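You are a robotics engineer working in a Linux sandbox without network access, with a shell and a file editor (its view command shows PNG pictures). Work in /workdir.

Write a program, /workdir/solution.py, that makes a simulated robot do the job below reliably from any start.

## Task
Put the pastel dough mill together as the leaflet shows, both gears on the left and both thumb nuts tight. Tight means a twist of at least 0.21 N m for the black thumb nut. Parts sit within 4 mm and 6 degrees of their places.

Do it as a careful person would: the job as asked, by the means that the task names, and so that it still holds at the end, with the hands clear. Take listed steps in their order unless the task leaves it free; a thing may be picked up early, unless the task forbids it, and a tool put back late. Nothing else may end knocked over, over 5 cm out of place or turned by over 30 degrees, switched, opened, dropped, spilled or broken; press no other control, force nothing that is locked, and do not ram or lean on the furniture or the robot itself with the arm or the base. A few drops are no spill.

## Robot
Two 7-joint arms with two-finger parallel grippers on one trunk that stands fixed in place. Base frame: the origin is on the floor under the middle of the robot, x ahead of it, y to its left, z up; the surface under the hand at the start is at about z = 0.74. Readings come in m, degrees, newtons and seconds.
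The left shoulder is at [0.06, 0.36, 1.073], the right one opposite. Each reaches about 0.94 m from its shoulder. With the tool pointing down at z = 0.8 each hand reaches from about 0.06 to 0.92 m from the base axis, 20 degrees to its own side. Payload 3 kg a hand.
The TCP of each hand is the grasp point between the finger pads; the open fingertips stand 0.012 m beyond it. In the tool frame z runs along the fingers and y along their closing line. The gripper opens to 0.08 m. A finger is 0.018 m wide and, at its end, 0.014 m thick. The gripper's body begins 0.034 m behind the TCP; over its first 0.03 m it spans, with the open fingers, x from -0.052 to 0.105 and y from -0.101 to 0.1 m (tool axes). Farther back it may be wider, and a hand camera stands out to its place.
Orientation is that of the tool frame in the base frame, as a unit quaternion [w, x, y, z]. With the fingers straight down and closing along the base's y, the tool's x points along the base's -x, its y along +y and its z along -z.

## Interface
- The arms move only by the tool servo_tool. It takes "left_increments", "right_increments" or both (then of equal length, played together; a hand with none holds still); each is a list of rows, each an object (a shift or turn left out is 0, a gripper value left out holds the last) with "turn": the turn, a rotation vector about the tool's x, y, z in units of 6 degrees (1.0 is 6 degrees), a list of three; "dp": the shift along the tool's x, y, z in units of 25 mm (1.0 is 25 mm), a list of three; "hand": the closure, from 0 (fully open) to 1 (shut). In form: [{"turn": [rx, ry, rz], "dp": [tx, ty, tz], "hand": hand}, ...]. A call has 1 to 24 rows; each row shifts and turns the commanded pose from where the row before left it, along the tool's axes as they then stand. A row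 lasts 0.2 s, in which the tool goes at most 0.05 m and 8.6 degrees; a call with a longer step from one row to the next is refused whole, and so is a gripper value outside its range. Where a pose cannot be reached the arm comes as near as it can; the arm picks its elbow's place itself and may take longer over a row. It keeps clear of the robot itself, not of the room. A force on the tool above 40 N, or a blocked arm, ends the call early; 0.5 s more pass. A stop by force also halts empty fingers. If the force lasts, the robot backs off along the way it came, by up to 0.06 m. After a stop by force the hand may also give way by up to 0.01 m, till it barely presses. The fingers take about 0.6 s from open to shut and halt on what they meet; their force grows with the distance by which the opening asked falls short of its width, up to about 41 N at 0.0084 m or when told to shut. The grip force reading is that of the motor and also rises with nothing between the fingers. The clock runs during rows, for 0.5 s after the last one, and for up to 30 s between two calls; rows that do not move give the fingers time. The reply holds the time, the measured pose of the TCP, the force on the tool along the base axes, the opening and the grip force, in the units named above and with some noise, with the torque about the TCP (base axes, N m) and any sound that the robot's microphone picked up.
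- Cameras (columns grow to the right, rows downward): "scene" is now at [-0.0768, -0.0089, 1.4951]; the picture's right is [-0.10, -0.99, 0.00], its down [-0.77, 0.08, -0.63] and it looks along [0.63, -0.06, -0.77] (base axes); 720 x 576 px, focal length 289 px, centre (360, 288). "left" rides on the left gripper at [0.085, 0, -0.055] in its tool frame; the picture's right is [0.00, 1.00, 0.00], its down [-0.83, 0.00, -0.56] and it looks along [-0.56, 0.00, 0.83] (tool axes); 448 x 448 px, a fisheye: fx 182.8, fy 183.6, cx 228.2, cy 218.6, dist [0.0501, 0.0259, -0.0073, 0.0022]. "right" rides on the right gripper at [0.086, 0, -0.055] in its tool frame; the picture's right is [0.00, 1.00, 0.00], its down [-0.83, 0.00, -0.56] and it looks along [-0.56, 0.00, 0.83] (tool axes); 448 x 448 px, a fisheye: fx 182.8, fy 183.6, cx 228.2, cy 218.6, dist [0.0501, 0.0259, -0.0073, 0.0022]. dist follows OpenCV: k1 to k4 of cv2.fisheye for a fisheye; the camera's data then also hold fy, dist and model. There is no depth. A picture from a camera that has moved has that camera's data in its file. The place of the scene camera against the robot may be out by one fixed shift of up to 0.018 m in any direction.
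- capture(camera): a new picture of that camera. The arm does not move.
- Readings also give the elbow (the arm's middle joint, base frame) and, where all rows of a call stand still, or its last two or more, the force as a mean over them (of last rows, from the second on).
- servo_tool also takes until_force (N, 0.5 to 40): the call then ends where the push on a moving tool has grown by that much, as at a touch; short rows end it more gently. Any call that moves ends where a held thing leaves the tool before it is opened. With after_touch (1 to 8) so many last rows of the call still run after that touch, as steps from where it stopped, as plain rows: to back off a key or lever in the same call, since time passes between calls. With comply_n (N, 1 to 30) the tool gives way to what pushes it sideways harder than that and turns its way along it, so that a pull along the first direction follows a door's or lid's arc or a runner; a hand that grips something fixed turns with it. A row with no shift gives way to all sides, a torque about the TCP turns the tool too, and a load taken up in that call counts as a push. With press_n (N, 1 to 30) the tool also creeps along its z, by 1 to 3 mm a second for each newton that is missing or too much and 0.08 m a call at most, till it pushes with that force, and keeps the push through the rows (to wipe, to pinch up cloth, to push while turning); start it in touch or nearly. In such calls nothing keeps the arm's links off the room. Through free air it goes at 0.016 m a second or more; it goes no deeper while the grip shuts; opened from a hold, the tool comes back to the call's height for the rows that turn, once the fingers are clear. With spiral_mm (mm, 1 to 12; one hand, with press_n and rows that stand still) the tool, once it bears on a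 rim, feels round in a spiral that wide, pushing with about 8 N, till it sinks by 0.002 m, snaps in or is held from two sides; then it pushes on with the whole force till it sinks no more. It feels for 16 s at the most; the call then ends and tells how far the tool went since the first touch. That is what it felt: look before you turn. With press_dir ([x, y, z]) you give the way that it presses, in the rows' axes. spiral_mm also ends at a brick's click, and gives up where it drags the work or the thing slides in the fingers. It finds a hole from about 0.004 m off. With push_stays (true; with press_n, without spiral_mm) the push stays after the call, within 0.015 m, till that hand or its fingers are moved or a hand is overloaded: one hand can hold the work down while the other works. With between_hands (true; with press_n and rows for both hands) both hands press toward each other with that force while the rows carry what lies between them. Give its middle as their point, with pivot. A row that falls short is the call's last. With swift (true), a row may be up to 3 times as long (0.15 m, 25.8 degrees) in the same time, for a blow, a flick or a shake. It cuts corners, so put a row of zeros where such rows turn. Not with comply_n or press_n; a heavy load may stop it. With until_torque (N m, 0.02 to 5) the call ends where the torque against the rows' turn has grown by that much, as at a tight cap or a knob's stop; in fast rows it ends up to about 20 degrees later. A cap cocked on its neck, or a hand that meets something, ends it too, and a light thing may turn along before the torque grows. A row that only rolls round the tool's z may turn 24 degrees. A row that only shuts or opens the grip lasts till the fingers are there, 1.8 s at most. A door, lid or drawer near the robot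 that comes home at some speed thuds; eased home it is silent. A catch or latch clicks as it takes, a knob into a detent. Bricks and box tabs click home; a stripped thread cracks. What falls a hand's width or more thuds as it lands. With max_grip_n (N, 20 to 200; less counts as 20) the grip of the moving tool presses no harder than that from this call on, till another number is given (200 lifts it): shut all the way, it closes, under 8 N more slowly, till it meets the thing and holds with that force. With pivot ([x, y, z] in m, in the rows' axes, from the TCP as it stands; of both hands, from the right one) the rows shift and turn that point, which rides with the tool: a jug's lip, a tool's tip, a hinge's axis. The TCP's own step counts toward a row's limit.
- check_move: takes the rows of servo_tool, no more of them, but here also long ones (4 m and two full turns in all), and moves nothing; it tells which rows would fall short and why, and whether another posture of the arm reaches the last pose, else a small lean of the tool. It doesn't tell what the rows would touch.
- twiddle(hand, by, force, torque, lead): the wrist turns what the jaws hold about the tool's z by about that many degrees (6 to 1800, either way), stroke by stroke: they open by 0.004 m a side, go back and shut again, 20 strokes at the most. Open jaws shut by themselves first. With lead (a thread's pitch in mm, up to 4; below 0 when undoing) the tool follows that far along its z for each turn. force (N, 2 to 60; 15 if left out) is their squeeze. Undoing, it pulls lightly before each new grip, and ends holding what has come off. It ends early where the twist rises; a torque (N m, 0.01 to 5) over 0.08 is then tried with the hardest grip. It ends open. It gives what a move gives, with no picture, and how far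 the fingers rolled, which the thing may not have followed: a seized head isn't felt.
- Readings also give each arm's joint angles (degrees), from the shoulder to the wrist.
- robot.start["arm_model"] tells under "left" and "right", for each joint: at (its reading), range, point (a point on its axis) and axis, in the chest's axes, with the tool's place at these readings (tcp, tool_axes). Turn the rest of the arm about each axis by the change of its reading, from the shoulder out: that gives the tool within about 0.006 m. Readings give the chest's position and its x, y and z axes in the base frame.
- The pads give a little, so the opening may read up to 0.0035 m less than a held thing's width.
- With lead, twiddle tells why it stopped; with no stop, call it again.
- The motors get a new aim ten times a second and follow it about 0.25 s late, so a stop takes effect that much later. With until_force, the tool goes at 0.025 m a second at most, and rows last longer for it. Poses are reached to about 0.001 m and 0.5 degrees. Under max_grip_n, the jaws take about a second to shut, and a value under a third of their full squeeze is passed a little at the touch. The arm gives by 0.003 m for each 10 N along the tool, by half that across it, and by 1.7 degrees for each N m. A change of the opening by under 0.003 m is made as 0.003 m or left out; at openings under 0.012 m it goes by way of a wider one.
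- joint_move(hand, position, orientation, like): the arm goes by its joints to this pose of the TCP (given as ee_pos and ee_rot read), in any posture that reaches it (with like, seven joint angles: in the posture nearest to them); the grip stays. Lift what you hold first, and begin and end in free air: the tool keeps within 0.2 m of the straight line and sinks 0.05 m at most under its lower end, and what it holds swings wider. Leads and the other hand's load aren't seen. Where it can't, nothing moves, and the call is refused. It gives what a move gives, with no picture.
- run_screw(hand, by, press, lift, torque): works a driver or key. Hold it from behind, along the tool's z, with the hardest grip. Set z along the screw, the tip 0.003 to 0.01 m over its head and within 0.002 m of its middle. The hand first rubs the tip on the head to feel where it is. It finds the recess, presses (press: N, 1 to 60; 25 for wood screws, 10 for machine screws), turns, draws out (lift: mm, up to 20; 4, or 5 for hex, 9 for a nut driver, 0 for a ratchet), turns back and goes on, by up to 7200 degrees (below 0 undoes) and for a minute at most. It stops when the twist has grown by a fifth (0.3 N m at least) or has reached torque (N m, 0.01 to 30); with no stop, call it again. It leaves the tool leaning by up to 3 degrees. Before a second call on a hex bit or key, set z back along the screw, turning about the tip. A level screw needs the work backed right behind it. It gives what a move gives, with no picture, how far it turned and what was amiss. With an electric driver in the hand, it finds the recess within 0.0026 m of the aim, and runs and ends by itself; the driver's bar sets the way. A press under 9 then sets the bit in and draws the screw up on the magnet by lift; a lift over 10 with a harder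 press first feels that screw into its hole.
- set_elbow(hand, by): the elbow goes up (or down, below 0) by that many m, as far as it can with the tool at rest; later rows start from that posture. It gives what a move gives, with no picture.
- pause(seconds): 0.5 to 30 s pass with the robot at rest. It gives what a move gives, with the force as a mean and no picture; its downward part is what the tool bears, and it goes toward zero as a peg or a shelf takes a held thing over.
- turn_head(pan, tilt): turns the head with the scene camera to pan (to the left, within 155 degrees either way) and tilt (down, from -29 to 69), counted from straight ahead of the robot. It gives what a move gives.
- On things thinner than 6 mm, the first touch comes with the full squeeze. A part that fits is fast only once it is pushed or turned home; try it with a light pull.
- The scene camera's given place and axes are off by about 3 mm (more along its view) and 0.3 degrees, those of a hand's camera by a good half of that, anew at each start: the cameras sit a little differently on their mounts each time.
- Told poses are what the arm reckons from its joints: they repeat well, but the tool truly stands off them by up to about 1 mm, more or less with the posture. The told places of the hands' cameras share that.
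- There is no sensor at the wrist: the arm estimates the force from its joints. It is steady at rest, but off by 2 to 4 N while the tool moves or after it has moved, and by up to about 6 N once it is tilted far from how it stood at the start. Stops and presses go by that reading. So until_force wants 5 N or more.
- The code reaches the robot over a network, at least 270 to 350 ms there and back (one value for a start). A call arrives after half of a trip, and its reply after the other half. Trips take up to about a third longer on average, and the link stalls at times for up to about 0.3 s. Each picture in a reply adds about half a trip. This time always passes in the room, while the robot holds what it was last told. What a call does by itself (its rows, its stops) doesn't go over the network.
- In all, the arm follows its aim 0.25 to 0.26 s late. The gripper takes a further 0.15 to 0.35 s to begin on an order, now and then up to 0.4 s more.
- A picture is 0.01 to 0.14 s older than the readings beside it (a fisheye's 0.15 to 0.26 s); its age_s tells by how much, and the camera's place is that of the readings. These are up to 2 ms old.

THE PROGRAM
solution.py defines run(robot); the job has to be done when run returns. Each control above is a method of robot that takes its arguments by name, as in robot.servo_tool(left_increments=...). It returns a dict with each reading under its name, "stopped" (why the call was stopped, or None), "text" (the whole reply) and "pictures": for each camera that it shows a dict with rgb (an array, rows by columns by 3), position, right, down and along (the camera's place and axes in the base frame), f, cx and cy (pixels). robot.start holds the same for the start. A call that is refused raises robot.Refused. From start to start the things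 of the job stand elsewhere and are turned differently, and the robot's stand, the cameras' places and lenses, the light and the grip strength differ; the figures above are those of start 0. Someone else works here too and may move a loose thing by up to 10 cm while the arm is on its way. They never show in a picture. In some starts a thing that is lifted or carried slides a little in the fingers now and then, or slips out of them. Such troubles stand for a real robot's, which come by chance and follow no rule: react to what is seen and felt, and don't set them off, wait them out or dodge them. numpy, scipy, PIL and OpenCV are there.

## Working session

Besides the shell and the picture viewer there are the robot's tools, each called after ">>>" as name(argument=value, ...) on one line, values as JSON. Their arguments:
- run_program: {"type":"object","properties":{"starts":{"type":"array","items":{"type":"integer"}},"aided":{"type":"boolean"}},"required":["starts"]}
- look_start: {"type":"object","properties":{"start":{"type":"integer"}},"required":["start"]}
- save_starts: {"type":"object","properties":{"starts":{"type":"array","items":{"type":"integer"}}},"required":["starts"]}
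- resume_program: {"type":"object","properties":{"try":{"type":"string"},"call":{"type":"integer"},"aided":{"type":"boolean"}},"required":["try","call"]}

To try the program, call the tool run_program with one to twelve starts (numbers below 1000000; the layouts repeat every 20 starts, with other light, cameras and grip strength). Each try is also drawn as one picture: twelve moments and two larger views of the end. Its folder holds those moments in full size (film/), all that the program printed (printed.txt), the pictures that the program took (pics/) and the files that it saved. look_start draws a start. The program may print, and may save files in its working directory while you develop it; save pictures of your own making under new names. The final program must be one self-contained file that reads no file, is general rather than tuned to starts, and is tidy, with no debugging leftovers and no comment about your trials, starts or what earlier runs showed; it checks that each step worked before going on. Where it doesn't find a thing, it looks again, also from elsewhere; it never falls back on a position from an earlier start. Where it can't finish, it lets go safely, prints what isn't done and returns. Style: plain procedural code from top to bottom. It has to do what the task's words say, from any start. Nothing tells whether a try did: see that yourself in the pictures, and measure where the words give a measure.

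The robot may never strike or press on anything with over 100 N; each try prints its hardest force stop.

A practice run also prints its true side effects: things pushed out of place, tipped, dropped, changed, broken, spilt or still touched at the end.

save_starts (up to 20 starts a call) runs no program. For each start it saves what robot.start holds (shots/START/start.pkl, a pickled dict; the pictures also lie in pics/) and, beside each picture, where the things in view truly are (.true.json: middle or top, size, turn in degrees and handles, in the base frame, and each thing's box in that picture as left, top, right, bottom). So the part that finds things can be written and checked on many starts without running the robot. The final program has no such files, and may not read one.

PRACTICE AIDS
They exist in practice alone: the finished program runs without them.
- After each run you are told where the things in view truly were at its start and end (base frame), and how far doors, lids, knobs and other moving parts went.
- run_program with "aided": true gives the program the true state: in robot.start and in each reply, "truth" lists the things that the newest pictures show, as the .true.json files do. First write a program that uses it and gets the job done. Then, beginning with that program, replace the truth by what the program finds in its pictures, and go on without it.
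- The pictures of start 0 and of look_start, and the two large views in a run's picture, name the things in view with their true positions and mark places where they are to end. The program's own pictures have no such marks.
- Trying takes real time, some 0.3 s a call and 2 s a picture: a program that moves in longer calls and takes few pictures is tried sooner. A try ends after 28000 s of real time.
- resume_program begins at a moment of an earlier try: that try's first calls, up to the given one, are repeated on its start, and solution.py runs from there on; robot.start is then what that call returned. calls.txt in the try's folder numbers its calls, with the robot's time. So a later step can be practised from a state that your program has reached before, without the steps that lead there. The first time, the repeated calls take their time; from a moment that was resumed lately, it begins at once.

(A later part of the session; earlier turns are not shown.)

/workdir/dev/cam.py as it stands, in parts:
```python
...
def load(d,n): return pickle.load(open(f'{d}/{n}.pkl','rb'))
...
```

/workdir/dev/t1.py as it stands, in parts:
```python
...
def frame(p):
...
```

View /workdir/viz/a.png

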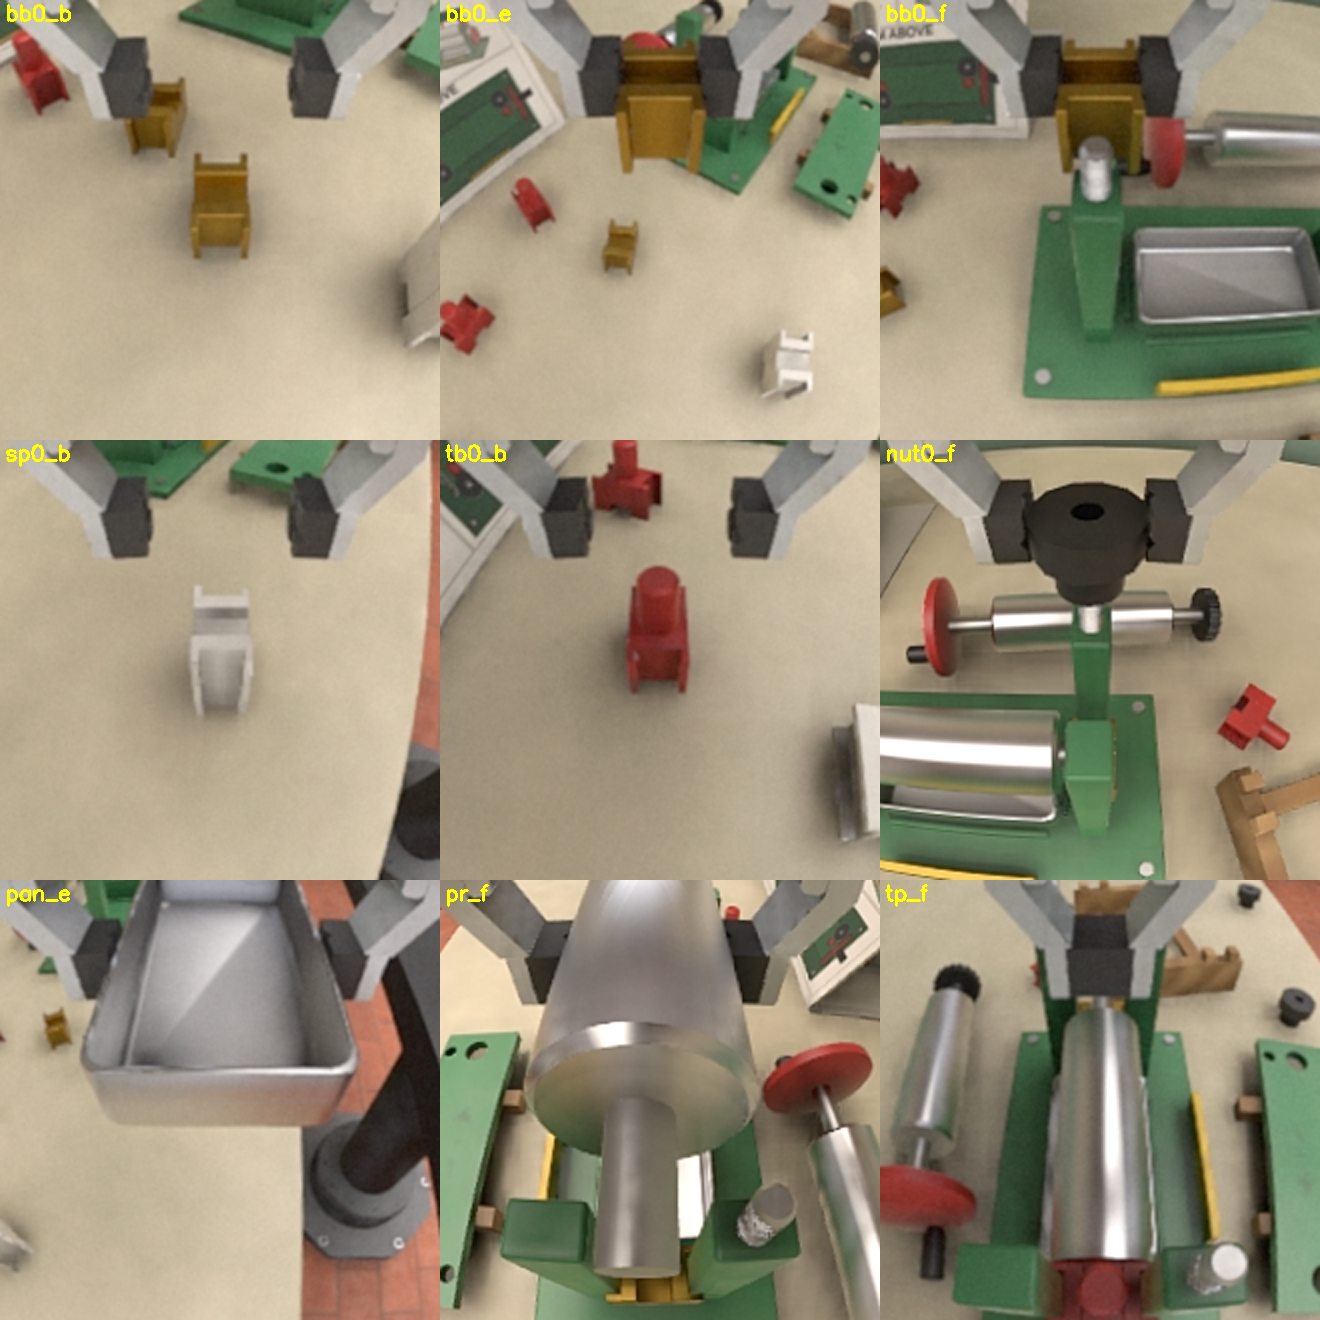

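```bash
cd /workdir && head -12 runs/008_start0/calls.txt | cut -c1-400; ls runs/008_start0/pics | head -8; du -sh runs/008_start0/pics runs/008_start0/film; df -h . | tail -1; cat runs/008_start0/pics/$(ls runs/008_start0/pics | grep json | sed -n 5p); free -g; nproc; python3 -c "import numba" 
```

```text
1 2.1 s servo_tool
2 5.2 s servo_tool
3 6.8 s servo_tool
4 7.1 s capture
5 8.9 s servo_tool
6 10.2 s pause
7 10.5 s capture
8 13.6 s servo_tool
9 14.6 s servo_tool
10 14.9 s capture
11 16.9 s servo_tool
12 18.2 s pause
000_left.json
000_left.png
000_right.json
000_right.png
000_scene.json
000_scene.png
005_left.json
005_left.png
27M	runs/008_start0/pics
2.4M	runs/008_start0/film
/dev/vda        252G  1.8G   80G   3% /
{"position": [0.363, 0.4008, 0.864], "right": [0.9954, 0.0957, 0.0039], "down": [0.077, -0.8237, 0.5618], "along": [0.0569, -0.5589, -0.8274], "f": 182.8, "cx": 228.2, "cy": 218.6, "fy": 183.6, "dist": [0.0501, 0.0259, -0.0073, 0.0022], "model": "fisheye", "age_s": 0.157}               total        used        free      shared  buff/cache   available
Mem:               3           0           3           0           0           3
Swap:              0           0           0
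2Traceback (most recent call last):
  File "<string>", line 1, in <module>
    import numba
ModuleNotFoundError: No module named 'numba'
```

```bash
mkdir -p /workdir/src && cd /workdir && cat > src/a_shapes.py <<'E'
"""Puts the pastel dough mill together in the order of its leaflet.

Lengths are in mm and angles in degrees. Poses are 4 x 4 matrices in the robot's base frame, with z counted
from the table top. Things are found by matching their shapes to the pictures of the two hand cameras.
"""
from functools import lru_cache
from itertools import product
from types import SimpleNamespace

import cv2
import numpy as np
from scipy.spatial.transform import Rotation

TABLE = np.array([0.0, 0.0, 740.0])
X, Y, Z = np.eye(3)
S = SimpleNamespace()


# ---------------------------------------------------------------- poses

def shift(x=0.0, y=0.0, z=0.0):
    T = np.eye(4)
    T[:3, 3] = x, y, z
    return T


def turn(vector):
    """The turn about a vector by as many degrees as it is long."""
    T = np.eye(4)
    T[:3, :3] = cv2.Rodrigues(np.radians(np.array(vector, float)))[0]
    return T


def turn_of(T):
    return np.degrees(Rotation.from_matrix(T[:3, :3]).as_rotvec())


def inv(T):
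    return np.linalg.inv(T)


def carry(T, points):
    return points @ T[:3, :3].T + T[:3, 3]


def norm(v):
    return np.linalg.norm(v, axis=-1)


def angle(a, b):
    return np.degrees(np.arccos(np.clip(a @ b / norm(a) / norm(b), -1, 1)))


DOWN = turn(180 * Y)


# ---------------------------------------------------------------- shapes

GREEN, RED, GOLD, BLACK, PALE, WOOD, BARE, STEEL, HOLE, SPACE = range(10)
SIGNS = list(product((-1, 1), repeat=2))


def box(colour, xs, ys, zs):
    """A solid is (colour, the axis about which it is round, its low corner, its high corner)."""
    spans = np.array([sorted(s) if np.ndim(s) else (-s, s) for s in (xs, ys, zs)], float)
    return colour, None, spans[:, 0], spans[:, 1]


def rod(colour, axis, span, radius, centre=(0, 0)):
    spans = [(c - radius, c + radius) for c in centre]
    spans.insert(axis, span)
    return (colour, axis) + box(colour, *spans)[2:]


def block(colour, height, bridge):
    return ([box(colour, 6.5, 10.5, bridge)]
            + [box(colour, (6.5 * s, 12.5 * s), 10.5, (0, height)) for s in (-1, 1)]
            + [box(colour, (12.5 * s, 18 * s), (7.5 * t, 10.5 * t), (0, height)) for s, t in SIGNS])


def roller(end):
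    return [rod(STEEL, 0, (-61, 61), 20), rod(STEEL, 0, (-90, end), 6), rod(BLACK, 0, (-99, -90), 20)]


SHAPES = {
    'frame': [box(GREEN, 62, 115, (0, 8)), box(GOLD, (-61, -57.5), 45, (8, 24))]
    + [box(GREEN, (13.5 * s, 31.5 * s), (68.5 * t, 81.5 * t), (8, 128)) for s, t in SIGNS]
    + [box(GREEN, 13.5, (68.5 * s, 81.5 * s), (8, 40)) for s in (-1, 1)]
    + [rod(STEEL, 2, (128, 144.5), 3.7, (-22 * s, 75 * s)) for s in (-1, 1)]
    + [rod(STEEL, 2, (8, 9), 3.6, (51.3 * s, 104.7 * t)) for s, t in SIGNS],
    'leaflet': [box(PALE, 210, (0, 298), (-1, 0))],
    'roller rest': [box(WOOD, (69 * s, 81 * s), 62, (0, 34)) for s in (-1, 1)]
    + [box(WOOD, 69, (32 * s, 48 * s), (0, 8)) for s in (-1, 1)]
    + [box(WOOD, (69 * s, 81 * s), (y * t, (y + 9) * t), (34, 43)) for s, t in SIGNS for y in (24, 47)],
    'plate rest': [box(WOOD, (34 * s, 46 * s), 40, (0, 14)) for s in (-1, 1)],
    'flour pan': [box(PALE, 55, 28, (0, 1.5))]
    + [box(PALE, 55, (26.5 * s, 28 * s), (1.5, 22)) for s in (-1, 1)]
    + [box(PALE, (53.5 * s, 55 * s), 26.5, (1.5, 22)) for s in (-1, 1)],
    'bottom bearing': block(GOLD, 22, (0, 15.5)),
    'spacer block': block(PALE, 42, (6.5, 35.5)),
    'top bearing': block(RED, 22, (6.5, 22)) + [rod(RED, 2, (22, 43), 7)],
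    'plain roller': roller(87),
    'hand wheel roller': roller(96) + [rod(RED, 0, (96, 103.5), 34.5), rod(SPACE, 0, (103.5, 134), 29)],
    'top plate': [box(GREEN, 92, 29, (0, 8))]
    + [rod(HOLE, 2, (0, 8), 8.7, (75 * s, 0)) for s in (-1, 1)]
    + [rod(HOLE, 2, (0, 8), 4.5, (75 * s, 22 * s)) for s in (-1, 1)],
    'thumb nut': [rod(BLACK, 2, (0, 12), 10.5), rod(BLACK, 2, (12, 25), 15.4), rod(HOLE, 2, (0, 25), 4)],
}
PALM = [box(SPACE, 22, 104, (-70, -34)), box(SPACE, 32, 104, (-105, -70)), box(SPACE, (-52, -22), 16, (-80, -34))]
WRIST = [box(SPACE, (77, 108), 12, (-80, -60)), box(SPACE, (84, 103), 12, (-60, -50)),
         box(SPACE, (30, 77), 4, (-97, -71)), rod(SPACE, 2, (-130, -100), 46), rod(SPACE, 2, (-260, -130), 56)]


def fingers(opening):
    steps = ((0, 14, 12, -6), (0, 20, -6, -16), (4, 27, -16, -34))
    return [box(SPACE, 9, ((opening / 2 + a) * s, (opening / 2 + b) * s), (z0, z1))
            for a, b, z0, z1 in steps for s in (-1, 1)]


def seen_solids(kind):
    return [s for s in SHAPES[kind] if s[0] < HOLE]


def inside(solids, points):
    found = np.zeros(len(points), bool)
    for _, axis, lo, hi in solids:
        u = (2 * points - lo - hi) / (hi - lo)
        found |= (np.abs(u).max(1) < 1) & (axis is None or (u * u).sum(1) - u[:, axis] ** 2 < 1)
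    return found


def crossing(solid, start, way, slack=0.0):
    """At which multiples of way the lines from start enter and leave a solid."""
    _, axis, lo, hi = solid
    half = ((hi - lo) / 2 - slack).astype(way.dtype)
    start = (start - (lo + hi) / 2).astype(way.dtype)
    enter, leave = -np.inf, np.inf
    for k in range(3) if axis is None else (axis,):
        rate = 1 / (way[..., k] + 1e-9)
        middle, reach = -start[..., k] * rate, half[k] * np.abs(rate)
        enter, leave = np.maximum(enter, middle - reach), np.minimum(leave, middle + reach)
    if axis is not None:
        i, j = (axis + 1) % 3, (axis + 2) % 3
        square = way[..., i] ** 2 + way[..., j] ** 2 + 1e-12
        middle = -(start[..., i] * way[..., i] + start[..., j] * way[..., j]) / square
        gap = middle ** 2 - (start[..., i] ** 2 + start[..., j] ** 2 - half[i] ** 2) / square
        reach = np.sign(gap) * np.sqrt(np.abs(gap))
        enter, leave = np.maximum(enter, middle - reach), np.minimum(leave, middle + reach)
    return enter, leave


def skin(solid, step):
    """Points all over the surface of a solid."""
    _, axis, lo, hi = solid
    lines = [np.linspace(-1, 1, int(np.ceil(size / step)) + 1) for size in hi - lo]
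    u = np.vstack([np.stack(np.meshgrid(*[(-1, 1) if i == k else lines[i] for i in range(3)]), -1).reshape(-1, 3)
                   for k in range(3)])
    if axis is not None:
        across = np.arange(3) != axis
        u[:, across] /= np.maximum(norm(u[:, across]), 1)[:, None]
    return (lo + hi) / 2 + np.unique(u, axis=0) * (hi - lo) / 2


@lru_cache(None)
def cloud(kind, step):
    return np.vstack([skin(s, step) for s in SHAPES[kind] if s[0] != HOLE])


@lru_cache(None)
def middle(kind):
    points = np.vstack([s[2:] for s in seen_solids(kind)])
    return (points.min(0) + points.max(0)) / 2


@lru_cache(None)
def creases(kind):
    """Points 1 mm apart along the sharp edges of a shape, each with the direction of its edge."""
    found = []
    for colour, axis, lo, hi in SHAPES[kind]:
        for k in () if colour == SPACE else range(3) if axis is None else (axis,):
            way, a, b = np.roll(np.eye(3), -k, 0)
            centre, half = (lo + hi) / 2, (hi - lo) / 2
            if axis is None:
                for s, t in SIGNS:
                    points = centre + half * (s * a + t * b) + np.outer(np.arange(0.7 - half[k], half[k] - 0.5), way)
                    filled = sum(inside(seen_solids(kind), points + 0.15 * (i * a + j * b)) for i, j in SIGNS)
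                    found += [np.r_[p, way] for p in points[filled % 2 == 1]]
            else:
                radius = half @ a
                for s, t in product((-1, 1), np.arange(0, 2 * np.pi, 1 / radius)):
                    out = np.cos(t) * a + np.sin(t) * b
                    point = centre + s * half * way + radius * out
                    if colour != HOLE or s > 0 or kind == 'thumb nut':
                        found.append(np.r_[point, np.cross(way, out)])
    return np.array(found)


def outline(kind, eye, stride):
    """The edge points of a shape that an eye sees, with their directions, in the shape's own frame."""
    found = [creases(kind)[::stride]]
    for _, axis, lo, hi in seen_solids(kind):
        if axis is not None:
            way, a, b = np.roll(np.eye(3), -axis, 0)
            centre, half = (lo + hi) / 2, (hi - lo) / 2
            u, v = (eye - centre) @ a, (eye - centre) @ b
            along = np.outer(np.arange(0.7 - half[axis], half[axis] - 0.5, stride), way)
            for s in (-1, 1):
                t = np.arctan2(v, u) + s * np.arccos(min(1, half @ a / np.hypot(u, v)))
                points = centre + along + half @ a * (np.cos(t) * a + np.sin(t) * b)
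                found.append(np.c_[points, np.tile(way, (len(points), 1))])
    found = np.vstack(found)
    clear = np.ones(len(found), bool)
    for solid in seen_solids(kind):
        enter, leave = crossing(solid, found[:, :3], eye - found[:, :3], 0.08)
        clear &= leave <= np.maximum(enter, 0)
    return found[clear, :3], found[clear, 3:]
E
cat > src/b_pictures.py <<'E'


# ---------------------------------------------------------------- pictures

FAR = 1e4


def bend(lens, theta):
    return theta * np.polyval(np.r_[lens['dist'][::-1], 1].astype(theta.dtype), theta * theta)


def pixel_rays(lens):
    rows, cols = np.indices(lens['rgb'].shape[:2])
    x, y = (cols - lens['cx']) / lens['f'], (rows - lens['cy']) / lens['fy']
    radius = np.hypot(x, y) + 1e-9
    thetas = np.linspace(0, 1.6, 800)
    theta = np.interp(radius, bend(lens, thetas), thetas)
    return np.dstack([np.sin(theta) * x / radius, np.sin(theta) * y / radius, np.cos(theta)]).astype(np.float32)


def camera(view):
    return view['told'] @ S.mount[view['hand']]


def project(view, points):
    """The pixels of points and their distances from the camera."""
    lens = view['lens']
    q = carry(inv(camera(view)).astype(points.dtype), points)
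    radius = np.hypot(q[..., 0], q[..., 1]) + 1e-6
    scale = bend(lens, np.minimum(np.arctan2(radius, q[..., 2]), 1.6)) / radius
    pixels = np.stack([lens['f'] * scale * q[..., 0] + lens['cx'], lens['fy'] * scale * q[..., 1] + lens['cy']], -1)
    return pixels, np.hypot(radius, q[..., 2])


def lookup(image, pixels):
    cols = np.clip(pixels[..., 0] + 0.5, 0, image.shape[1] - 1).astype(np.int32)
    rows = np.clip(pixels[..., 1] + 0.5, 0, image.shape[0] - 1).astype(np.int32)
    return image[rows, cols]


def render(view, solids, T):
    """For each pixel the distance to the solids at pose T, and their colour there."""
    depth = np.full(view['rays'].shape[:2], FAR, np.float32)
    colours = np.full(depth.shape, -1, np.int8)
    eye = inv(T) @ camera(view)
    lattice = np.array(list(product(np.linspace(0, 1, 4), repeat=3)))
    for solid in solids:
        pixels = project(view, carry(T, solid[2] + lattice * (solid[3] - solid[2])))[0]
        pad = 2 + 0.05 * np.ptp(pixels, axis=0)
        (x0, y0), (x1, y1) = np.maximum([pixels.min(0) - pad, pixels.max(0) + pad], 0).astype(int)
        window = np.s_[y0:y1, x0:x1]
        enter, leave = crossing(solid, eye[:3, 3], view['rays'][window] @ eye[:3, :3].T.astype(np.float32))
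        hit = (enter < leave) & (enter > 0) & (enter < depth[window])
        depth[window][hit], colours[window][hit] = enter[hit], solid[0]
    return depth, colours


def grow(image, pixels):
    return cv2.dilate(image, cv2.getStructuringElement(cv2.MORPH_ELLIPSE, (2 * pixels + 1,) * 2))


def ramp(value, none, full):
    return np.clip((value - none) / (full - none), 0, 1)


def make_view(hand, picture, tool, opening):
    """A picture with its camera, with how far each pixel sees past the hand, and with its colours."""
    told = shift(*(np.array(picture['position']) * 1000 - TABLE))
    told[:3, :3] = Rotation.from_matrix(np.c_[picture['right'], picture['down'], picture['along']]).as_matrix()
    if hand not in S.rays:
        S.rays[hand] = pixel_rays(picture)
    rgb = cv2.GaussianBlur(picture['rgb'].astype(np.float32), (0, 0), 0.5)
    view = dict(hand=hand, lens=picture, told=told, tool=tool, rays=S.rays[hand], rgb=rgb)
    depth = render(view, PALM + fingers(opening), tool)[0]
    depth[(view['rays'][..., 2] < 0.44) | (view['rays'][..., 1] < -0.8)] = 0
    view['free'] = -grow(-depth, 3)
    view['colours'] = colour_maps(view)
    return view
E
cat > dev/off.py <<'E'
"""offline helpers"""
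import sys,pickle,json,glob,os,time
_src=''.join(open(f).read() for f in sorted(glob.glob('/workdir/src/[a-y]_*.py')))
open('/tmp/sol.py','w').write(_src)
exec(compile(_src,'/tmp/sol.py','exec'))
np.set_printoptions(precision=2,suppress=True,linewidth=200)
def reset():
    S.rays={}; S.mount={h:np.eye(4) for h in('left','right')}; S.things=[]; S.table=None
reset()
def toolT(r,h):
    q=r[h+'_ee_rot']; T=shift(*(np.array(r[h+'_ee_pos'])*1000-TABLE)); T[:3,:3]=Rotation.from_quat([*q[1:],q[0]]).as_matrix(); return T
def oldview(path,h):
    d=pickle.load(open(path,'rb')); return make_view(h,d['pic'],toolT(d['r'],h),d['r'][h+'_width']*1000)
def truepose(t):
    k=t['name']; c=np.array(t['centre'])*1000-TABLE; y=t['yaw']
    if k in('bottom bearing','spacer block','top bearing'): return k,shift(c[0],c[1],0)@turn((y+90)*Z)
    if k=='black thumb nut': return 'thumb nut',shift(c[0],c[1],0)
    if k=='top plate': return k,shift(c[0],c[1],14)@turn(y*Z)
    if k=='wooden rest': return 'plate rest',shift(c[0],c[1],0)@turn(y*Z)
    if k=='plain roller': return k,shift(*c)@turn(y*Z)@shift(6.5)
    if k=='hand wheel roller': return k,shift(*c)@turn(y*Z)@turn(-t['tilt']*Y)@shift(-17)
    if k=='leaflet': return k,shift(c[0],c[1],0)@turn(y*Z)@shift(0,-97,5)@turn(61*X)
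    return k,shift(c[0],c[1],0)@turn(y*Z)
def tile(ims,nc,out):
    ims=list(ims)
    while len(ims)%nc: ims.append(ims[0]*0)
    cv2.imwrite(out,np.vstack([np.hstack(ims[i:i+nc]) for i in range(0,len(ims),nc)]))
E
cat > dev/t3.py <<'E'
exec(open('/workdir/dev/off.py').read())
colour_maps=lambda v:None
rows={}
for s in range(20):
    d=pickle.load(open(f'shots/{s}/start.pkl','rb')); reset()
    for h in('left','right'):
        v=make_view(h,d['pictures'][h],toolT(d,h),80)
        th=json.load(open(f'shots/{s}/pics/000_{h}.true.json'))['things']
        C=camera(v); w=v['rays']@C[:3,:3].T; t=-C[2,3]/np.minimum(w[...,2],-1e-3); P=C[:3,3]+w*t[...,None]
        m=(v['free']==FAR)&(P[...,0]>420)&(P[...,0]<750)&(abs(P[...,1])<450)
        tab=np.median(v['rgb'][m],0)
        L=np.log(v['rgb']+6)-np.log(tab+6)
        f=np.dstack([L.mean(2),L[...,0]-L[...,1],L[...,1]-L[...,2]])
        rows.setdefault('table',[]).append(f[m][::20]); rows.setdefault('tab',[]).append(tab[None])
        for t in th:
            k,T=truepose(t)
            dep,col=render(v,seen_solids(k),T)
            for c in np.unique(col[col>=0]):
                mm=cv2.erode(((col==c)&(v['free']==FAR)).astype(np.uint8),np.ones((3,3)))>0
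                rows.setdefault((k,int(c)),[]).append(f[mm])
for k,v in rows.items():
    v=np.vstack(v); print(k,len(v),*[np.percentile(v[:,i],[5,25,50,75,95]) for i in range(3)])
E
python3 dev/t3.py
```

```text
table 68637 [-0.97 -0.31 -0.    0.1   0.21] [-0.6  -0.02 -0.    0.01  0.07] [-0.1  -0.02 -0.    0.02  0.28]
tab 40 [130.05 147.17 160.17 169.89 195.07] [116.7  130.91 146.61 154.56 178.23] [ 89.53 101.92 112.91 122.1  142.28]
('flour pan', 4) 28079 [-0.65 -0.36 -0.19  0.    0.37] [-0.07 -0.05 -0.03 -0.01  0.01] [-0.2  -0.18 -0.15 -0.11 -0.01]
('bottom bearing', 2) 6025 [-1.18 -0.87 -0.59 -0.28  0.1 ] [-0.24  0.15  0.19  0.24  0.3 ] [0.25 0.49 0.67 0.82 1.11]
('hand wheel roller', 1) 7539 [-1.36 -1.14 -0.97 -0.8  -0.41] [0.29 0.75 0.95 1.07 1.2 ] [-0.1  -0.05 -0.01  0.02  0.09]
('hand wheel roller', 3) 1904 [-1.76 -1.35 -1.11 -0.85 -0.4 ] [-0.14 -0.02 -0.    0.02  0.07] [-0.15 -0.09 -0.04  0.02  0.16]
('hand wheel roller', 7) 22253 [-0.67 -0.41 -0.25  0.01  0.5 ] [-0.1  -0.06 -0.03 -0.01  0.04] [-0.22 -0.17 -0.08 -0.03  0.02]
('spacer block', 4) 9317 [-0.5  -0.16  0.04  0.21  0.38] [-0.05 -0.04 -0.02 -0.01  0.01] [-0.15 -0.13 -0.1  -0.05  0.02]
('plain roller', 3) 3639 [-1.51 -1.33 -1.11 -0.77 -0.29] [-0.27 -0.03 -0.01  0.01  0.08] [-0.16 -0.08 -0.04  0.01  0.16]
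('plain roller', 7) 28468 [-0.65 -0.36 -0.16  0.18  0.58] [-0.09 -0.06 -0.03 -0.    0.06] [-0.23 -0.19 -0.1  -0.04  0.03]
('top bearing', 1) 6213 [-1.24 -0.98 -0.77 -0.55 -0.23] [0.31 0.65 0.81 0.95 1.11] [-0.14 -0.09 -0.04  0.01  0.11]
('top plate', 0) 65896 [-0.66 -0.41 -0.32 -0.21 -0.02] [-0.6  -0.51 -0.46 -0.4  -0.27] [0.05 0.11 0.14 0.18 0.24]
('thumb nut', 3) 6779 [-1.46 -0.96 -0.75 -0.53 -0.21] [-0.06 -0.04 -0.03 -0.01  0.03] [-0.2  -0.17 -0.15 -0.1   0.01]
('leaflet', 4) 298959 [-1.05 -0.36 -0.04  0.12  0.21] [-0.29 -0.04 -0.02 -0.01  0.02] [-0.13 -0.11 -0.1  -0.06  0.1 ]
('roller rest', 5) 44377 [-1.27 -0.83 -0.48 -0.24  0.41] [-0.09 -0.01  0.15  0.2   0.25] [-0.22 -0.04  0.14  0.23  0.34]
('plate rest', 5) 11473 [-0.74 -0.42 -0.33 -0.23 -0.03] [-0.6  -0.51 -0.45 -0.3   0.12] [0.07 0.11 0.15 0.19 0.25]
```

```bash
cd /workdir && cat > dev/t3.py <<'E'
exec(open('/workdir/dev/off.py').read())
colour_maps=lambda v:None
ims=[]
for n in 'pan_a pan_b pan_d pan_e pan_g bb0_a bb0_b bb0_d bb0_e bb0_g bb0_i sp0_b tb0_b tb0_g tp_d tp_i'.split():
    v=oldview(f'runs/008_start0/{n}.pkl','left')
    C=camera(v); w=v['rays']@C[:3,:3].T; t=-C[2,3]/np.minimum(w[...,2],-1e-3); P=C[:3,3]+w*t[...,None]
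    m=(v['free']==FAR)&(P[...,0]>330)&(P[...,0]<750)&(abs(P[...,1])<500)
    L=np.log(v['rgb']+6); f=np.dstack([L.mean(2),L[...,0]-L[...,1],L[...,1]-L[...,2]])
    m&=(abs(f[...,1]-0.085)<0.05)&(abs(f[...,2]-0.23)<0.1)
    print(n,np.percentile(f[m][:,0],[10,50,90]),np.median(f[m][:,1:],0).round(3)*100,m.sum(),v['rgb'][380:400,200:250].mean((0,1)))
    if n in('pan_a','bb0_b','bb0_e'):
        im=v['lens']['rgb'][...,::-1].copy(); im=cv2.resize(im,None,fx=1.2,fy=1.2)
        c,_=cv2.findContours(cv2.resize((v['free']==FAR).astype(np.uint8),None,fx=1.2,fy=1.2),cv2.RETR_LIST,cv2.CHAIN_APPROX_NONE); cv2.drawContours(im,c,-1,(255,0,0),1); ims.append(im)
tile(ims,3,'viz/a.png')
E
python3 dev/t3.py
```

```text
pan_a [4.92 5.06 5.15] [ 8.8 19. ] 41582 [144.5  135.08 127.56]
pan_b [4.73 4.92 5.01] [ 9.  19.5] 55317 [133.31 123.96 116.24]
pan_d [4.55 4.81 4.93] [ 9.2 19.6] 62394 [121.61 113.43 106.96]
pan_e [4.93 5.04 5.12] [ 8.8 18.9] 37679 [136.84 128.43 122.16]
pan_g [4.47 4.72 4.94] [ 9.3 20.2] 24475 [94.05 89.44 80.55]
bb0_a [4.8  4.98 5.12] [ 8.9 18.8] 54571 [141.15 134.88 129.91]
bb0_b [4.82 5.03 5.2 ] [ 9.  19.3] 83589 [149.13 141.13 133.42]
bb0_d [4.62 4.88 5.08] [ 9.1 19.3] 98115 [134.06 126.57 118.39]
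bb0_e [4.84 5.01 5.14] [ 8.9 18.6] 53970 [143.45 137.03 132.03]
bb0_g [4.63 4.96 5.09] [ 9.1 19. ] 50935 [135.67 129.93 120.64]
bb0_i [4.66 5.02 5.14] [ 8.9 18.6] 51528 [130.64 120.62 112.67]
sp0_b [4.87 4.96 5.05] [ 9.1 20.2] 61868 [139.89 131.41 125.79]
tb0_b [4.67 4.87 5.09] [ 9.1 19. ] 80141 [123.08 116.02 108.95]
tb0_g [4.66 5.   5.18] [ 9.  19.1] 51221 [155.59 149.99 141.05]
tp_d [4.01 4.86 5.13] [ 8.2 17.8] 41146 [117.34 112.5  100.62]
tp_i [4.51 4.94 5.18] [ 8.6 18.3] 37703 [121.19 113.13 103.33]
```

View /workdir/viz/a.png

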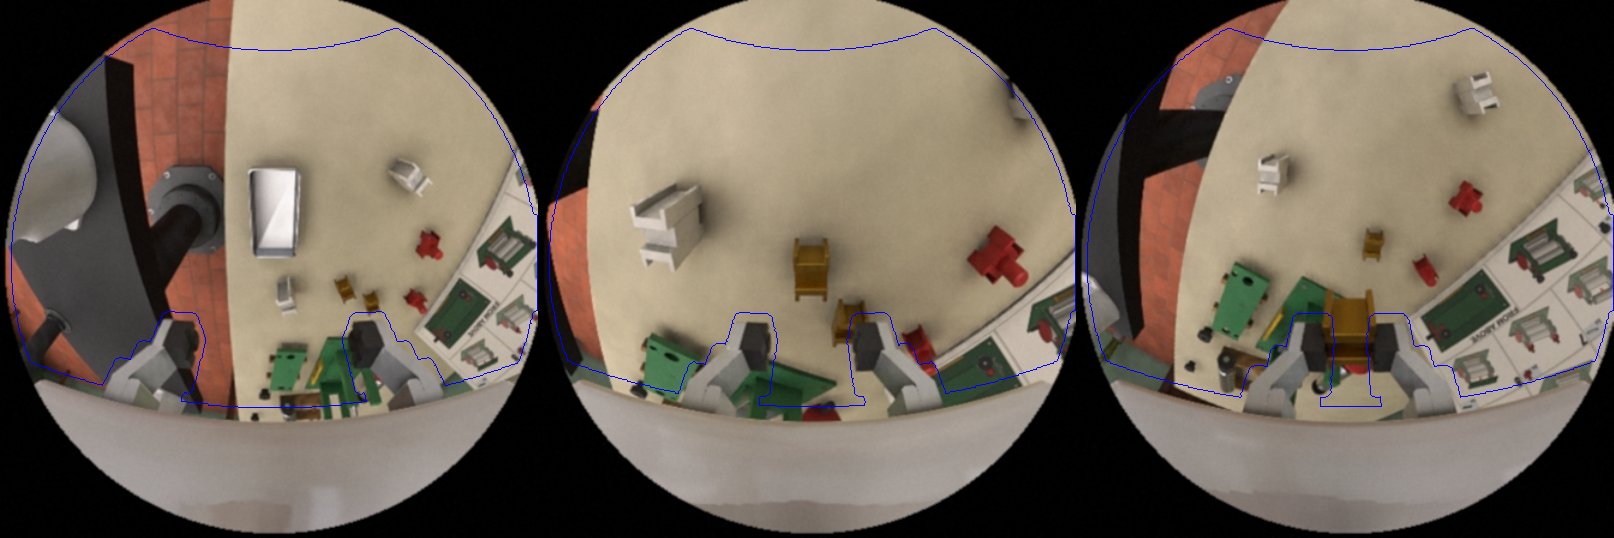

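```bash
cd /workdir && python3 - <<'E'
import re
s=open('src/a_shapes.py').read()
s=s.replace("GREEN, RED, GOLD, BLACK, PALE, WOOD, BARE, STEEL, HOLE, SPACE","GREEN, RED, GOLD, BLACK, PALE, WOOD, STEEL, BARE, HOLE, SPACE")
open('src/a_shapes.py','w').write(s)
s=open('src/b_pictures.py').read()
s=s[:s.index('def ramp(')]+'''def band(value, *corners):
    """Rises from 0 to 1 between the first two corners, and falls again between the last two."""
    return np.interp(value, corners, (0, 1, 1, 0)).astype(np.float32)


def colour_maps(view):
    """How much each pixel looks like each colour, judged against the table top as this camera sees it."""
    tone = np.log(cv2.GaussianBlur(view['rgb'], (0, 0), 0.5) + 6)
    if view['hand'] not in S.table_tone:
        downward = view['rays'] @ camera(view)[2, :3] < -0.85
        S.table_tone[view['hand']] = np.median(tone[downward & (view['free'] == FAR)], axis=0)
    tone -= S.table_tone[view['hand']]
    light, red, yellow = tone.mean(2), tone[..., 0] - tone[..., 1], tone[..., 1] - tone[..., 2]
    grey = band(red, -0.2, -0.1, 0.06, 0.14)
    bare = band(red, -0.08, -0.04, 0.04, 0.08) * band(yellow, -0.06, -0.025, 0.05, 0.1) * band(light, -0.8, -0.5, 0.3, 0.5)
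    return np.dstack([
        band(red, -9, -8, -0.26, -0.12),
        band(red, 0.33, 0.52, 8, 9),
        band(yellow, 0.27, 0.42, 8, 9) * band(red, -0.15, 0, 0.4, 0.55),
        band(light, -9, -8, -0.65, -0.3) * band(red, -0.25, -0.15, 0.1, 0.2) * band(yellow + 0.15 * light, -9, -8, -0.13, -0.06),
        band(yellow, -9, -8, -0.07, -0.02) * grey * band(light, -1.0, -0.6, 8, 9),
        band(red, 0.05, 0.12, 0.3, 0.42) * band(yellow, 0.03, 0.1, 0.36, 0.5),
        1 - bare,
        bare])


def make_view(hand, picture, tool, opening):
    """A picture with its camera, with how far each pixel sees past the hand, and with its colours."""
    told = shift(*(np.array(picture['position']) * 1000 - TABLE))
    told[:3, :3] = Rotation.from_matrix(np.c_[picture['right'], picture['down'], picture['along']]).as_matrix()
    if hand not in S.rays:
        S.rays[hand] = pixel_rays(picture)
    rgb = cv2.GaussianBlur(picture['rgb'].astype(np.float32), (0, 0), 0.5)
    view = dict(hand=hand, lens=picture, told=told, tool=tool, rays=S.rays[hand], rgb=rgb)
    depth = render(view, PALM + fingers(opening), tool)[0]
    depth[view['rays'][..., 2] < 0.42] = 0
    view['free'] = -grow(-depth, 3)
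    view['colours'] = colour_maps(view)
    return view


def among(views, things):
    """Copies of the views in which these things hide what is behind them and account for their own colours."""
    views = [dict(view, free=view['free'].copy(), colours=view['colours'].copy()) for view in views]
    for view, thing in product(views, things):
        solids = seen_solids(thing.kind)
        depth = render(view, solids, thing.pose)[0]
        view['free'] = np.minimum(view['free'], -grow(-depth, 1))
        colours = {STEEL} | {solid[0] for solid in solids}
        if thing.kind in ('leaflet', 'plain roller', 'hand wheel roller', 'flour pan'):
            colours |= set(range(STEEL)) if thing.kind == 'leaflet' else {PALE, BLACK}
        rows, cols = np.nonzero(grow((depth < FAR).astype(np.uint8), 2))
        view['colours'][rows[:, None], cols[:, None], list(colours)] = np.nan
    return views


def agreement(views, points, colours):
    """How well the views show these colours at these points; nan where none shows the point."""
    total = weight = 0
    for view in views:
        pixels, distance = project(view, points.astype(np.float32))
        cols, rows = np.moveaxis(np.clip(pixels + 0.5, 0, len(view['free']) - 1).astype(np.int32), -1, 0)
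        value = view['colours'][rows, cols, colours]
        share = ((distance < view['free'][rows, cols] + 3) & (value >= 0)) / distance ** 2
        total, weight = total + share * np.nan_to_num(value), weight + share
    return np.where(weight > 0, total / (weight + 1e-20), np.nan)
'''
open('src/b_pictures.py','w').write(s)
E
cat > src/c_matching.py <<'E'


# ---------------------------------------------------------------- matching shapes to pictures

LOOSE = (20, 20, 20, 20, 20, 20)
FLAT = (20, 20, 0.05, 0.02, 0.02, 20)


def edge_points(view, kind, T):
    """The edge points of a shape in a view: places, pixels, normals, and pixels per mm along the normals."""
    eye = camera(view)[:3, 3]
    stride = max(1.5 * norm(eye - carry(T, middle(kind))) / view['lens']['f'], len(creases(kind)) / 1500, 1)
    points, ways = outline(kind, carry(inv(T), eye), round(stride))
    points, ways = carry(T, points), ways @ T[:3, :3].T
    pixels, distance = project(view, points)
    seen = distance < lookup(view['free'], pixels) + 1
    points, ways, pixels = points[seen], ways[seen], pixels[seen]
    slopes = (project(view, points[:, None] + 0.1 * np.eye(3))[0] - pixels[:, None]) * 10
    along = np.einsum('nk,nkd->nd', ways, slopes)
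    normals = along[:, ::-1] * (-1, 1) / (norm(along)[:, None] + 1e-9)
    return points, pixels, normals, np.einsum('nkd,nd->nk', slopes, normals)


def nearest_edges(view, pixels, normals, reach):
    """How far along each normal the picture has an edge, and how clear that edge is, from 0 to 1."""
    if not len(pixels):
        return np.zeros(0), np.zeros(0)
    steps = np.arange(-reach - 0.5, reach + 0.51, 0.25)
    profile = 0
    for aside in (-0.7, 0.7):
        at = (pixels + aside * normals[:, ::-1] * (-1, 1))[:, None] + steps[:, None] * normals[:, None]
        profile = profile + cv2.remap(view['rgb'], at.astype(np.float32), None, cv2.INTER_CUBIC) / 2
    slope, steps = norm(profile[:, 4:] - profile[:, :-4]), steps[3:-3]
    before, here, after = slope[:, :-2], slope[:, 1:-1], slope[:, 2:]
    merit = np.sqrt(here) * ((here >= before) & (here > after)) * np.exp(-0.5 * (steps / (0.6 * reach)) ** 2)
    best = np.arange(len(pixels)), merit.argmax(1)
    between = 0.5 * (before - after)[best] / np.minimum((before + after - 2 * here)[best], -1e-6)
    return steps[best[1]] + 0.25 * np.clip(between, -1, 1), np.clip((here[best] - 2.5) / 7, 0, 1) * (merit[best] > 0)


def fit(kind, T, views, spread, reaches=(3, 2, 1.5, 1.5), about=None, mounts=False):
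    """Moves a shape till its edges lie on those in the views. spread tells how far it may shift along and turn
    about the axes of the pose about. With mounts, the cameras' seats on the hands are corrected too."""
    about = shift(*carry(T, middle(kind))) if about is None else about
    firmness = 1 / np.r_[spread, [2, 2, 2, 0.3, 0.3, 0.3] * 2] ** 2
    moved = np.zeros(18)
    for reach in reaches:
        matrix, pull = np.diag(firmness), -firmness * moved
        for view in views:
            points, pixels, normals, slopes = edge_points(view, kind, T)
            offset, clarity = nearest_edges(view, pixels, normals, reach)
            rates = np.zeros((len(points), 18))
            first = 6 if view['hand'] == 'left' else 12
            for k, frame, sign in [(0, about, 1)] + [(first, camera(view), -1)] * mounts:
                rates[:, k:k + 3] = sign * slopes @ frame[:3, :3]
                rates[:, k + 3:k + 6] = sign * np.radians(np.cross(points - frame[:3, 3], slopes) @ frame[:3, :3])
            weighted = rates.T * clarity / (1 + (offset / (0.3 * reach)) ** 2)
            matrix, pull = matrix + weighted @ rates, pull + weighted @ offset
        step = np.linalg.solve(matrix, pull)
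        moved += step
        changes = [shift(*step[k:k + 3]) @ turn(step[k + 3:k + 6]) for k in (0, 6, 12)]
        T = about @ changes[0] @ inv(about) @ T
        S.mount = {'left': S.mount['left'] @ changes[1], 'right': S.mount['right'] @ changes[2]}
    return T


def grades(kind, T, views):
    """How well a shape at T matches the views, each from 0 to 1: its colours, its edges, the edges seen on it."""
    sums = np.zeros((3, 2))
    for view in views:
        depth, colours = render(view, seen_solids(kind), T)
        x, y, w, h = cv2.boundingRect((depth < view['free']).astype(np.uint8))
        if w < 2 or h < 2:
            continue
        corner = np.maximum((x - 5, y - 5), 0)
        window = np.s_[corner[1]:y + h + 5, corner[0]:x + w + 5]
        free, maps = view['free'][window], view['colours'][window]
        shown = depth[window] < free
        for colour in np.unique(colours[window][shown]):
            mask = (shown & (colours[window] == colour)).astype(np.uint8)
            rim = (grow(mask, 4) > grow(mask, 1)) & (depth[window] == FAR) & (free > grow(depth[window] * mask, 4))
            on, off = maps[..., colour][mask > 0], maps[..., colour][rim]
            weight = 0.2 if colour == STEEL else 1
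            sums[0] += weight * np.array([np.nansum(on), np.sum(on >= 0) + np.nansum(off)])
        _, pixels, normals, _ = edge_points(view, kind, T)
        offset, clarity = nearest_edges(view, pixels, normals, 1.5)
        sums[1] += np.sum(clarity * np.exp(-(offset / 0.8) ** 2)), len(pixels)
        drawn = np.zeros(shown.shape, np.uint8)
        drawn[lookup(np.indices(shown.shape)[0], pixels - corner), lookup(np.indices(shown.shape)[1], pixels - corner)] = 1
        slope = np.hypot(*[norm(cv2.Sobel(view['rgb'][window], -1, i, 1 - i)) / 8 for i in (0, 1)])
        slope = np.clip(slope - 2.5, 0, 12) * (grow(shown.astype(np.uint8), 1) > 0)
        sums[2] += np.sum(slope * cv2.dilate(drawn, np.ones((3, 3)))), np.sum(slope)
    return sums[:, 0] / (sums[:, 1] + (20, 10, 50))


def grade(kind, T, views):
    return grades(kind, T, views) @ (0.4, 0.4, 0.2)


@lru_cache(None)
def marks(kind):
    """Some points just under the surface of a shape for each of its colours, the most telling colour first."""
    found = {}
    for colour, axis, lo, hi in sorted(seen_solids(kind), key=lambda solid: solid[0]):
        inset = np.minimum((hi - lo) * 0.3, 2)
        found.setdefault(colour, []).append(skin((colour, axis, lo + inset, hi - inset), 3))
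    chosen = {}
    for colour, groups in found.items():
        points = np.vstack(groups)
        gaps, chosen[colour] = norm(points - points.mean(0)), []
        for _ in range(48 // len(found)):
            chosen[colour].append(points[gaps.argmax()])
            gaps = np.minimum(gaps, norm(points - chosen[colour][-1]))
    return {colour: np.array(points) for colour, points in chosen.items()}


def resting(kind, T):
    """The pose T moved up or down till the shape stands on the table."""
    solids = np.vstack([skin(solid, 4) for solid in seen_solids(kind)])
    return shift(z=-carry(T, solids)[:, 2].min()) @ T


@lru_cache(None)
def ways_to_lie(kind, fallen):
    """The poses in which a thing can lie, apart from its yaw and its place on the table."""
    on_end, on_side, on_head = turn(90 * Y), turn(90 * X), turn(180 * Y)
    turns = {'bottom bearing': [on_end, on_side, on_head], 'spacer block': [on_end, on_side],
             'top bearing': [on_end, on_side, turn(125 * Y), turn(100 * X), on_head], 'thumb nut': [on_side, on_head],
             'flour pan': [on_side, on_head], 'top plate': [on_head]}.get(kind, []) * fallen
    raised = {'top plate': [shift(z=14)], 'plain roller': [shift(z=40)],
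              'hand wheel roller': [shift(z=40), resting(kind, turn(-4.3 * Y))]}.get(kind, [])
    if kind == 'leaflet':
        return [shift(z=5) @ turn(61 * X)]
    return raised + [resting(kind, T) for T in [np.eye(4)] * (kind != 'hand wheel roller') + turns]


def guesses(kind, views, spots, fallen, count):
    """The likeliest poses of a thing by its colours alone. spots are places on which it may lie."""
    groups = marks(kind)
    colour, anchor = next((c, (p.min(0) + p.max(0)) / 2) for c, p in groups.items())
    points = np.vstack(list(groups.values()))
    colours = np.repeat(list(groups), len(points) // len(groups))
    size = norm(np.ptp(points, axis=0))
    yaws = {'frame': np.arange(-24, 25, 4), 'leaflet': np.arange(-130, -49, 4)}.get(kind)
    if yaws is None:
        yaws = np.arange(0, 360, 5 if size > 100 else 20)
    found = []
    for lying in ways_to_lie(kind, fallen):
        lying = shift(*-carry(lying, anchor)[:2]) @ lying
        likely = np.nan_to_num(agreement(views, spots + carry(lying, anchor), colour))
        places = spots[likely > max(0.2, 0.5 * likely.max())]
        places = places[np.random.default_rng(0).permutation(len(places))[:250]]
        poses = [turn(yaw * Z) @ lying for yaw in yaws]
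        cloud_of_marks = places[:, None, None] + np.array([carry(T, points) for T in poses])
        seen = np.nan_to_num(agreement(views, cloud_of_marks, colours), nan=0.35)
        merit = seen.reshape(len(places), len(poses), len(groups), len(points) // len(groups)).mean(3).prod(2)
        kept = []
        for index in np.argsort(-merit, axis=None)[:300]:
            i, j = np.unravel_index(index, merit.shape)
            T = shift(*places[i]) @ poses[j]
            if len(kept) < count and all(apart(kind, T, other) > 0.15 * size for other in kept):
                kept.append(T)
                found.append((merit[i, j], T))
    best = max([merit for merit, _ in found], default=0)
    return [T for merit, T in found if merit > 0.7 * best]


def alike(kind):
    """The turns of a shape that leave it as it was."""
    if kind == 'thumb nut':
        return [turn(yaw * Z) for yaw in range(0, 360, 15)]
    if kind in ('frame', 'leaflet', 'plain roller', 'hand wheel roller'):
        return [np.eye(4)]
    turns = [np.eye(4), turn(180 * Z)]
    return turns + [T @ shift(z=42) @ turn(180 * X) for T in turns if kind == 'spacer block']


def apart(kind, A, B):
    """How far the points of a shape at pose A lie from their like at pose B."""
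    points = np.vstack(list(marks(kind).values()))
    if kind in ('plain roller', 'hand wheel roller'):
        points = points * X
    return min(norm(carry(A @ T, points) - carry(B, points)).max() for T in alike(kind))


def best_match(kind, poses, views):
    """The grade and the pose of the best fit that starts from one of these poses."""
    fits = [fit(kind, T, views, FLAT, (4, 3, 2, 1.5)) for T in poses]
    return max([(grade(kind, T, views), T) for T in fits], key=lambda match: match[0], default=(0, None))
E
sed -i 's/S.rays={};/S.rays={}; S.table_tone={};/' dev/off.py
cat >> dev/off.py <<'E'
def overlay(v,items,crop=None,size=448):
    im=np.clip(255*(v['lens']['rgb'][...,::-1]/220.)**0.8,0,255).astype(np.uint8)
    c,h=np.array([228.,218]),224
    if crop is not None:
        p,d=project(v,crop[0][None].astype(float)); c=p[0]; h=max(12,crop[1]*183/d[0])
    s=size/2/h; A=np.array([[-s,0,size/2+s*c[0]],[0,-s,size/2+s*c[1]]])
    im=cv2.warpAffine(im,A,(size,size),flags=cv2.INTER_CUBIC)
    for k,T in items:
        for p in edge_points(v,k,T)[1]@A[:,:2].T+A[:,2]: cv2.circle(im,(int(p[0]*16),int(p[1]*16)),10,(255,0,0),-1,cv2.LINE_AA,4)
    return im
def cmap(v):
    pal=np.array([[0,200,0],[0,0,255],[0,220,255],[255,0,255],[255,255,255],[30,100,170]],np.float32)
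    return np.clip(np.nan_to_num(v['colours'][...,:6])@pal*(v['free']>50)[...,None],0,255).astype(np.uint8)[::-1,::-1]
def desc(T): return f"{T[:3,3].round(1)} yaw {np.degrees(np.arctan2(T[1,0],T[0,0])):.1f} up {T[2,:3].round(2)}"
E
cat > dev/t3.py <<'E'
exec(open('/workdir/dev/off.py').read())
t0=time.time()
V=[oldview(f'runs/007_start0/s{h[0]}{i}.pkl',h) for h in('left','right') for i in (0,1,2,3)]
print('views',time.time()-t0)
tile([cmap(V[i]) for i in (0,1,2,4,5,7)],3,'viz/b.png')
g=np.stack(np.meshgrid(np.arange(230,900,4.),np.arange(-520,520,4.),[0.]),-1).reshape(-1,3)
W=V; items=[]
for k in ['frame','leaflet','top plate','roller rest','hand wheel roller','plain roller','flour pan']+['thumb nut','top bearing','bottom bearing','spacer block']*3:
    t0=time.time(); G=guesses(k,W,g,False,4); t1=time.time()
    sc,T=best_match(k,G,W); t2=time.time()
    if T is None: print(k,'none'); continue
    print(k,len(G),round(sc,2),grades(k,T,W),desc(T),'t %.1f %.1f'%(t1-t0,t2-t1))
    if sc>0.35: W=among(W,[SimpleNamespace(kind=k,pose=T)]); items.append((k,T))
tile([overlay(V[i],items,size=700) for i in (0,7)],2,'viz/a.png')
E
python3 dev/t3.py
```

```text
views 0.38460612297058105
frame 1 0.65 [0.87 0.41 0.7 ] [556.2 -46.5  -0. ] yaw -0.2 up [ 0. -0.  1.] t 0.2 0.4
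leaflet 4 0.4 [0.53 0.44 0.08] [708.  291.5   5. ] yaw -93.6 up [-0.    0.87  0.48] t 0.2 0.3
top plate 8 0.51 [0.57 0.27 0.88] [886.1 223.3  -0. ] yaw 50.0 up [-0.  0.  1.] t 1.0 0.2
roller rest 4 0.39 [0.47 0.17 0.67] [ 230.6 -516.6   -0. ] yaw -79.2 up [-0.  0.  1.] t 0.4 0.4
hand wheel roller 8 0.34 [0.48 0.16 0.4 ] [204.7 422.2  40. ] yaw 11.2 up [0. 0. 1.] t 0.5 0.4
plain roller 8 0.38 [0.48 0.23 0.49] [271.  388.4  20. ] yaw 86.3 up [-0. -0.  1.] t 0.9 0.4
flour pan 4 0.53 [0.63 0.42 0.56] [370.3 303.4  -0. ] yaw 95.1 up [-0.  0.  1.] t 0.6 0.3
thumb nut 4 0.25 [0.   0.22 0.83] [280.  409.4   0. ] yaw -0.0 up [-0. -0.  1.] t 0.2 0.1
top bearing 4 0.68 [0.64 0.6  0.93] [597.6 284.7  -0. ] yaw 97.0 up [ 0. -0.  1.] t 0.1 0.3
bottom bearing 4 0.73 [0.71 0.62 0.96] [489.1 194.5  -0. ] yaw 122.6 up [-0. -0.  1.] t 0.1 0.2
spacer block 4 0.41 [0.4  0.19 0.89] [241.9 303.9  -0. ] yaw -179.4 up [-0.  0.  1.] t 0.1 0.2
thumb nut 4 0.25 [0.   0.22 0.83] [280.  409.4   0. ] yaw -0.0 up [-0. -0.  1.] t 0.2 0.1
top bearing 4 0.66 [0.66 0.52 0.94] [626.2 180.7   0. ] yaw -17.8 up [-0. -0.  1.] t 0.1 0.3
bottom bearing 4 0.7 [0.66 0.6  0.96] [545.  165.6  -0. ] yaw -61.6 up [0. 0. 1.] t 0.0 0.2
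spacer block 4 0.52 [0.31 0.55 0.88] [399.3 182.2   0. ] yaw -65.2 up [-0. -0.  1.] t 0.1 0.2
thumb nut 4 0.25 [0.   0.22 0.83] [280.  409.4   0. ] yaw -0.0 up [-0. -0.  1.] t 0.2 0.1
top bearing 4 0.46 [0.37 0.32 0.91] [658.6 -23.9  -0. ] yaw -159.1 up [ 0. -0.  1.] t 0.1 0.3
bottom bearing 4 0.42 [0.25 0.33 0.93] [ 563.2 -359.6   -0. ] yaw -139.1 up [-0. -0.  1.] t 0.1 0.2
spacer block 4 0.51 [0.35 0.51 0.86] [520.7 375.1  -0. ] yaw -18.6 up [-0.  0.  1.] t 0.1 0.2
```

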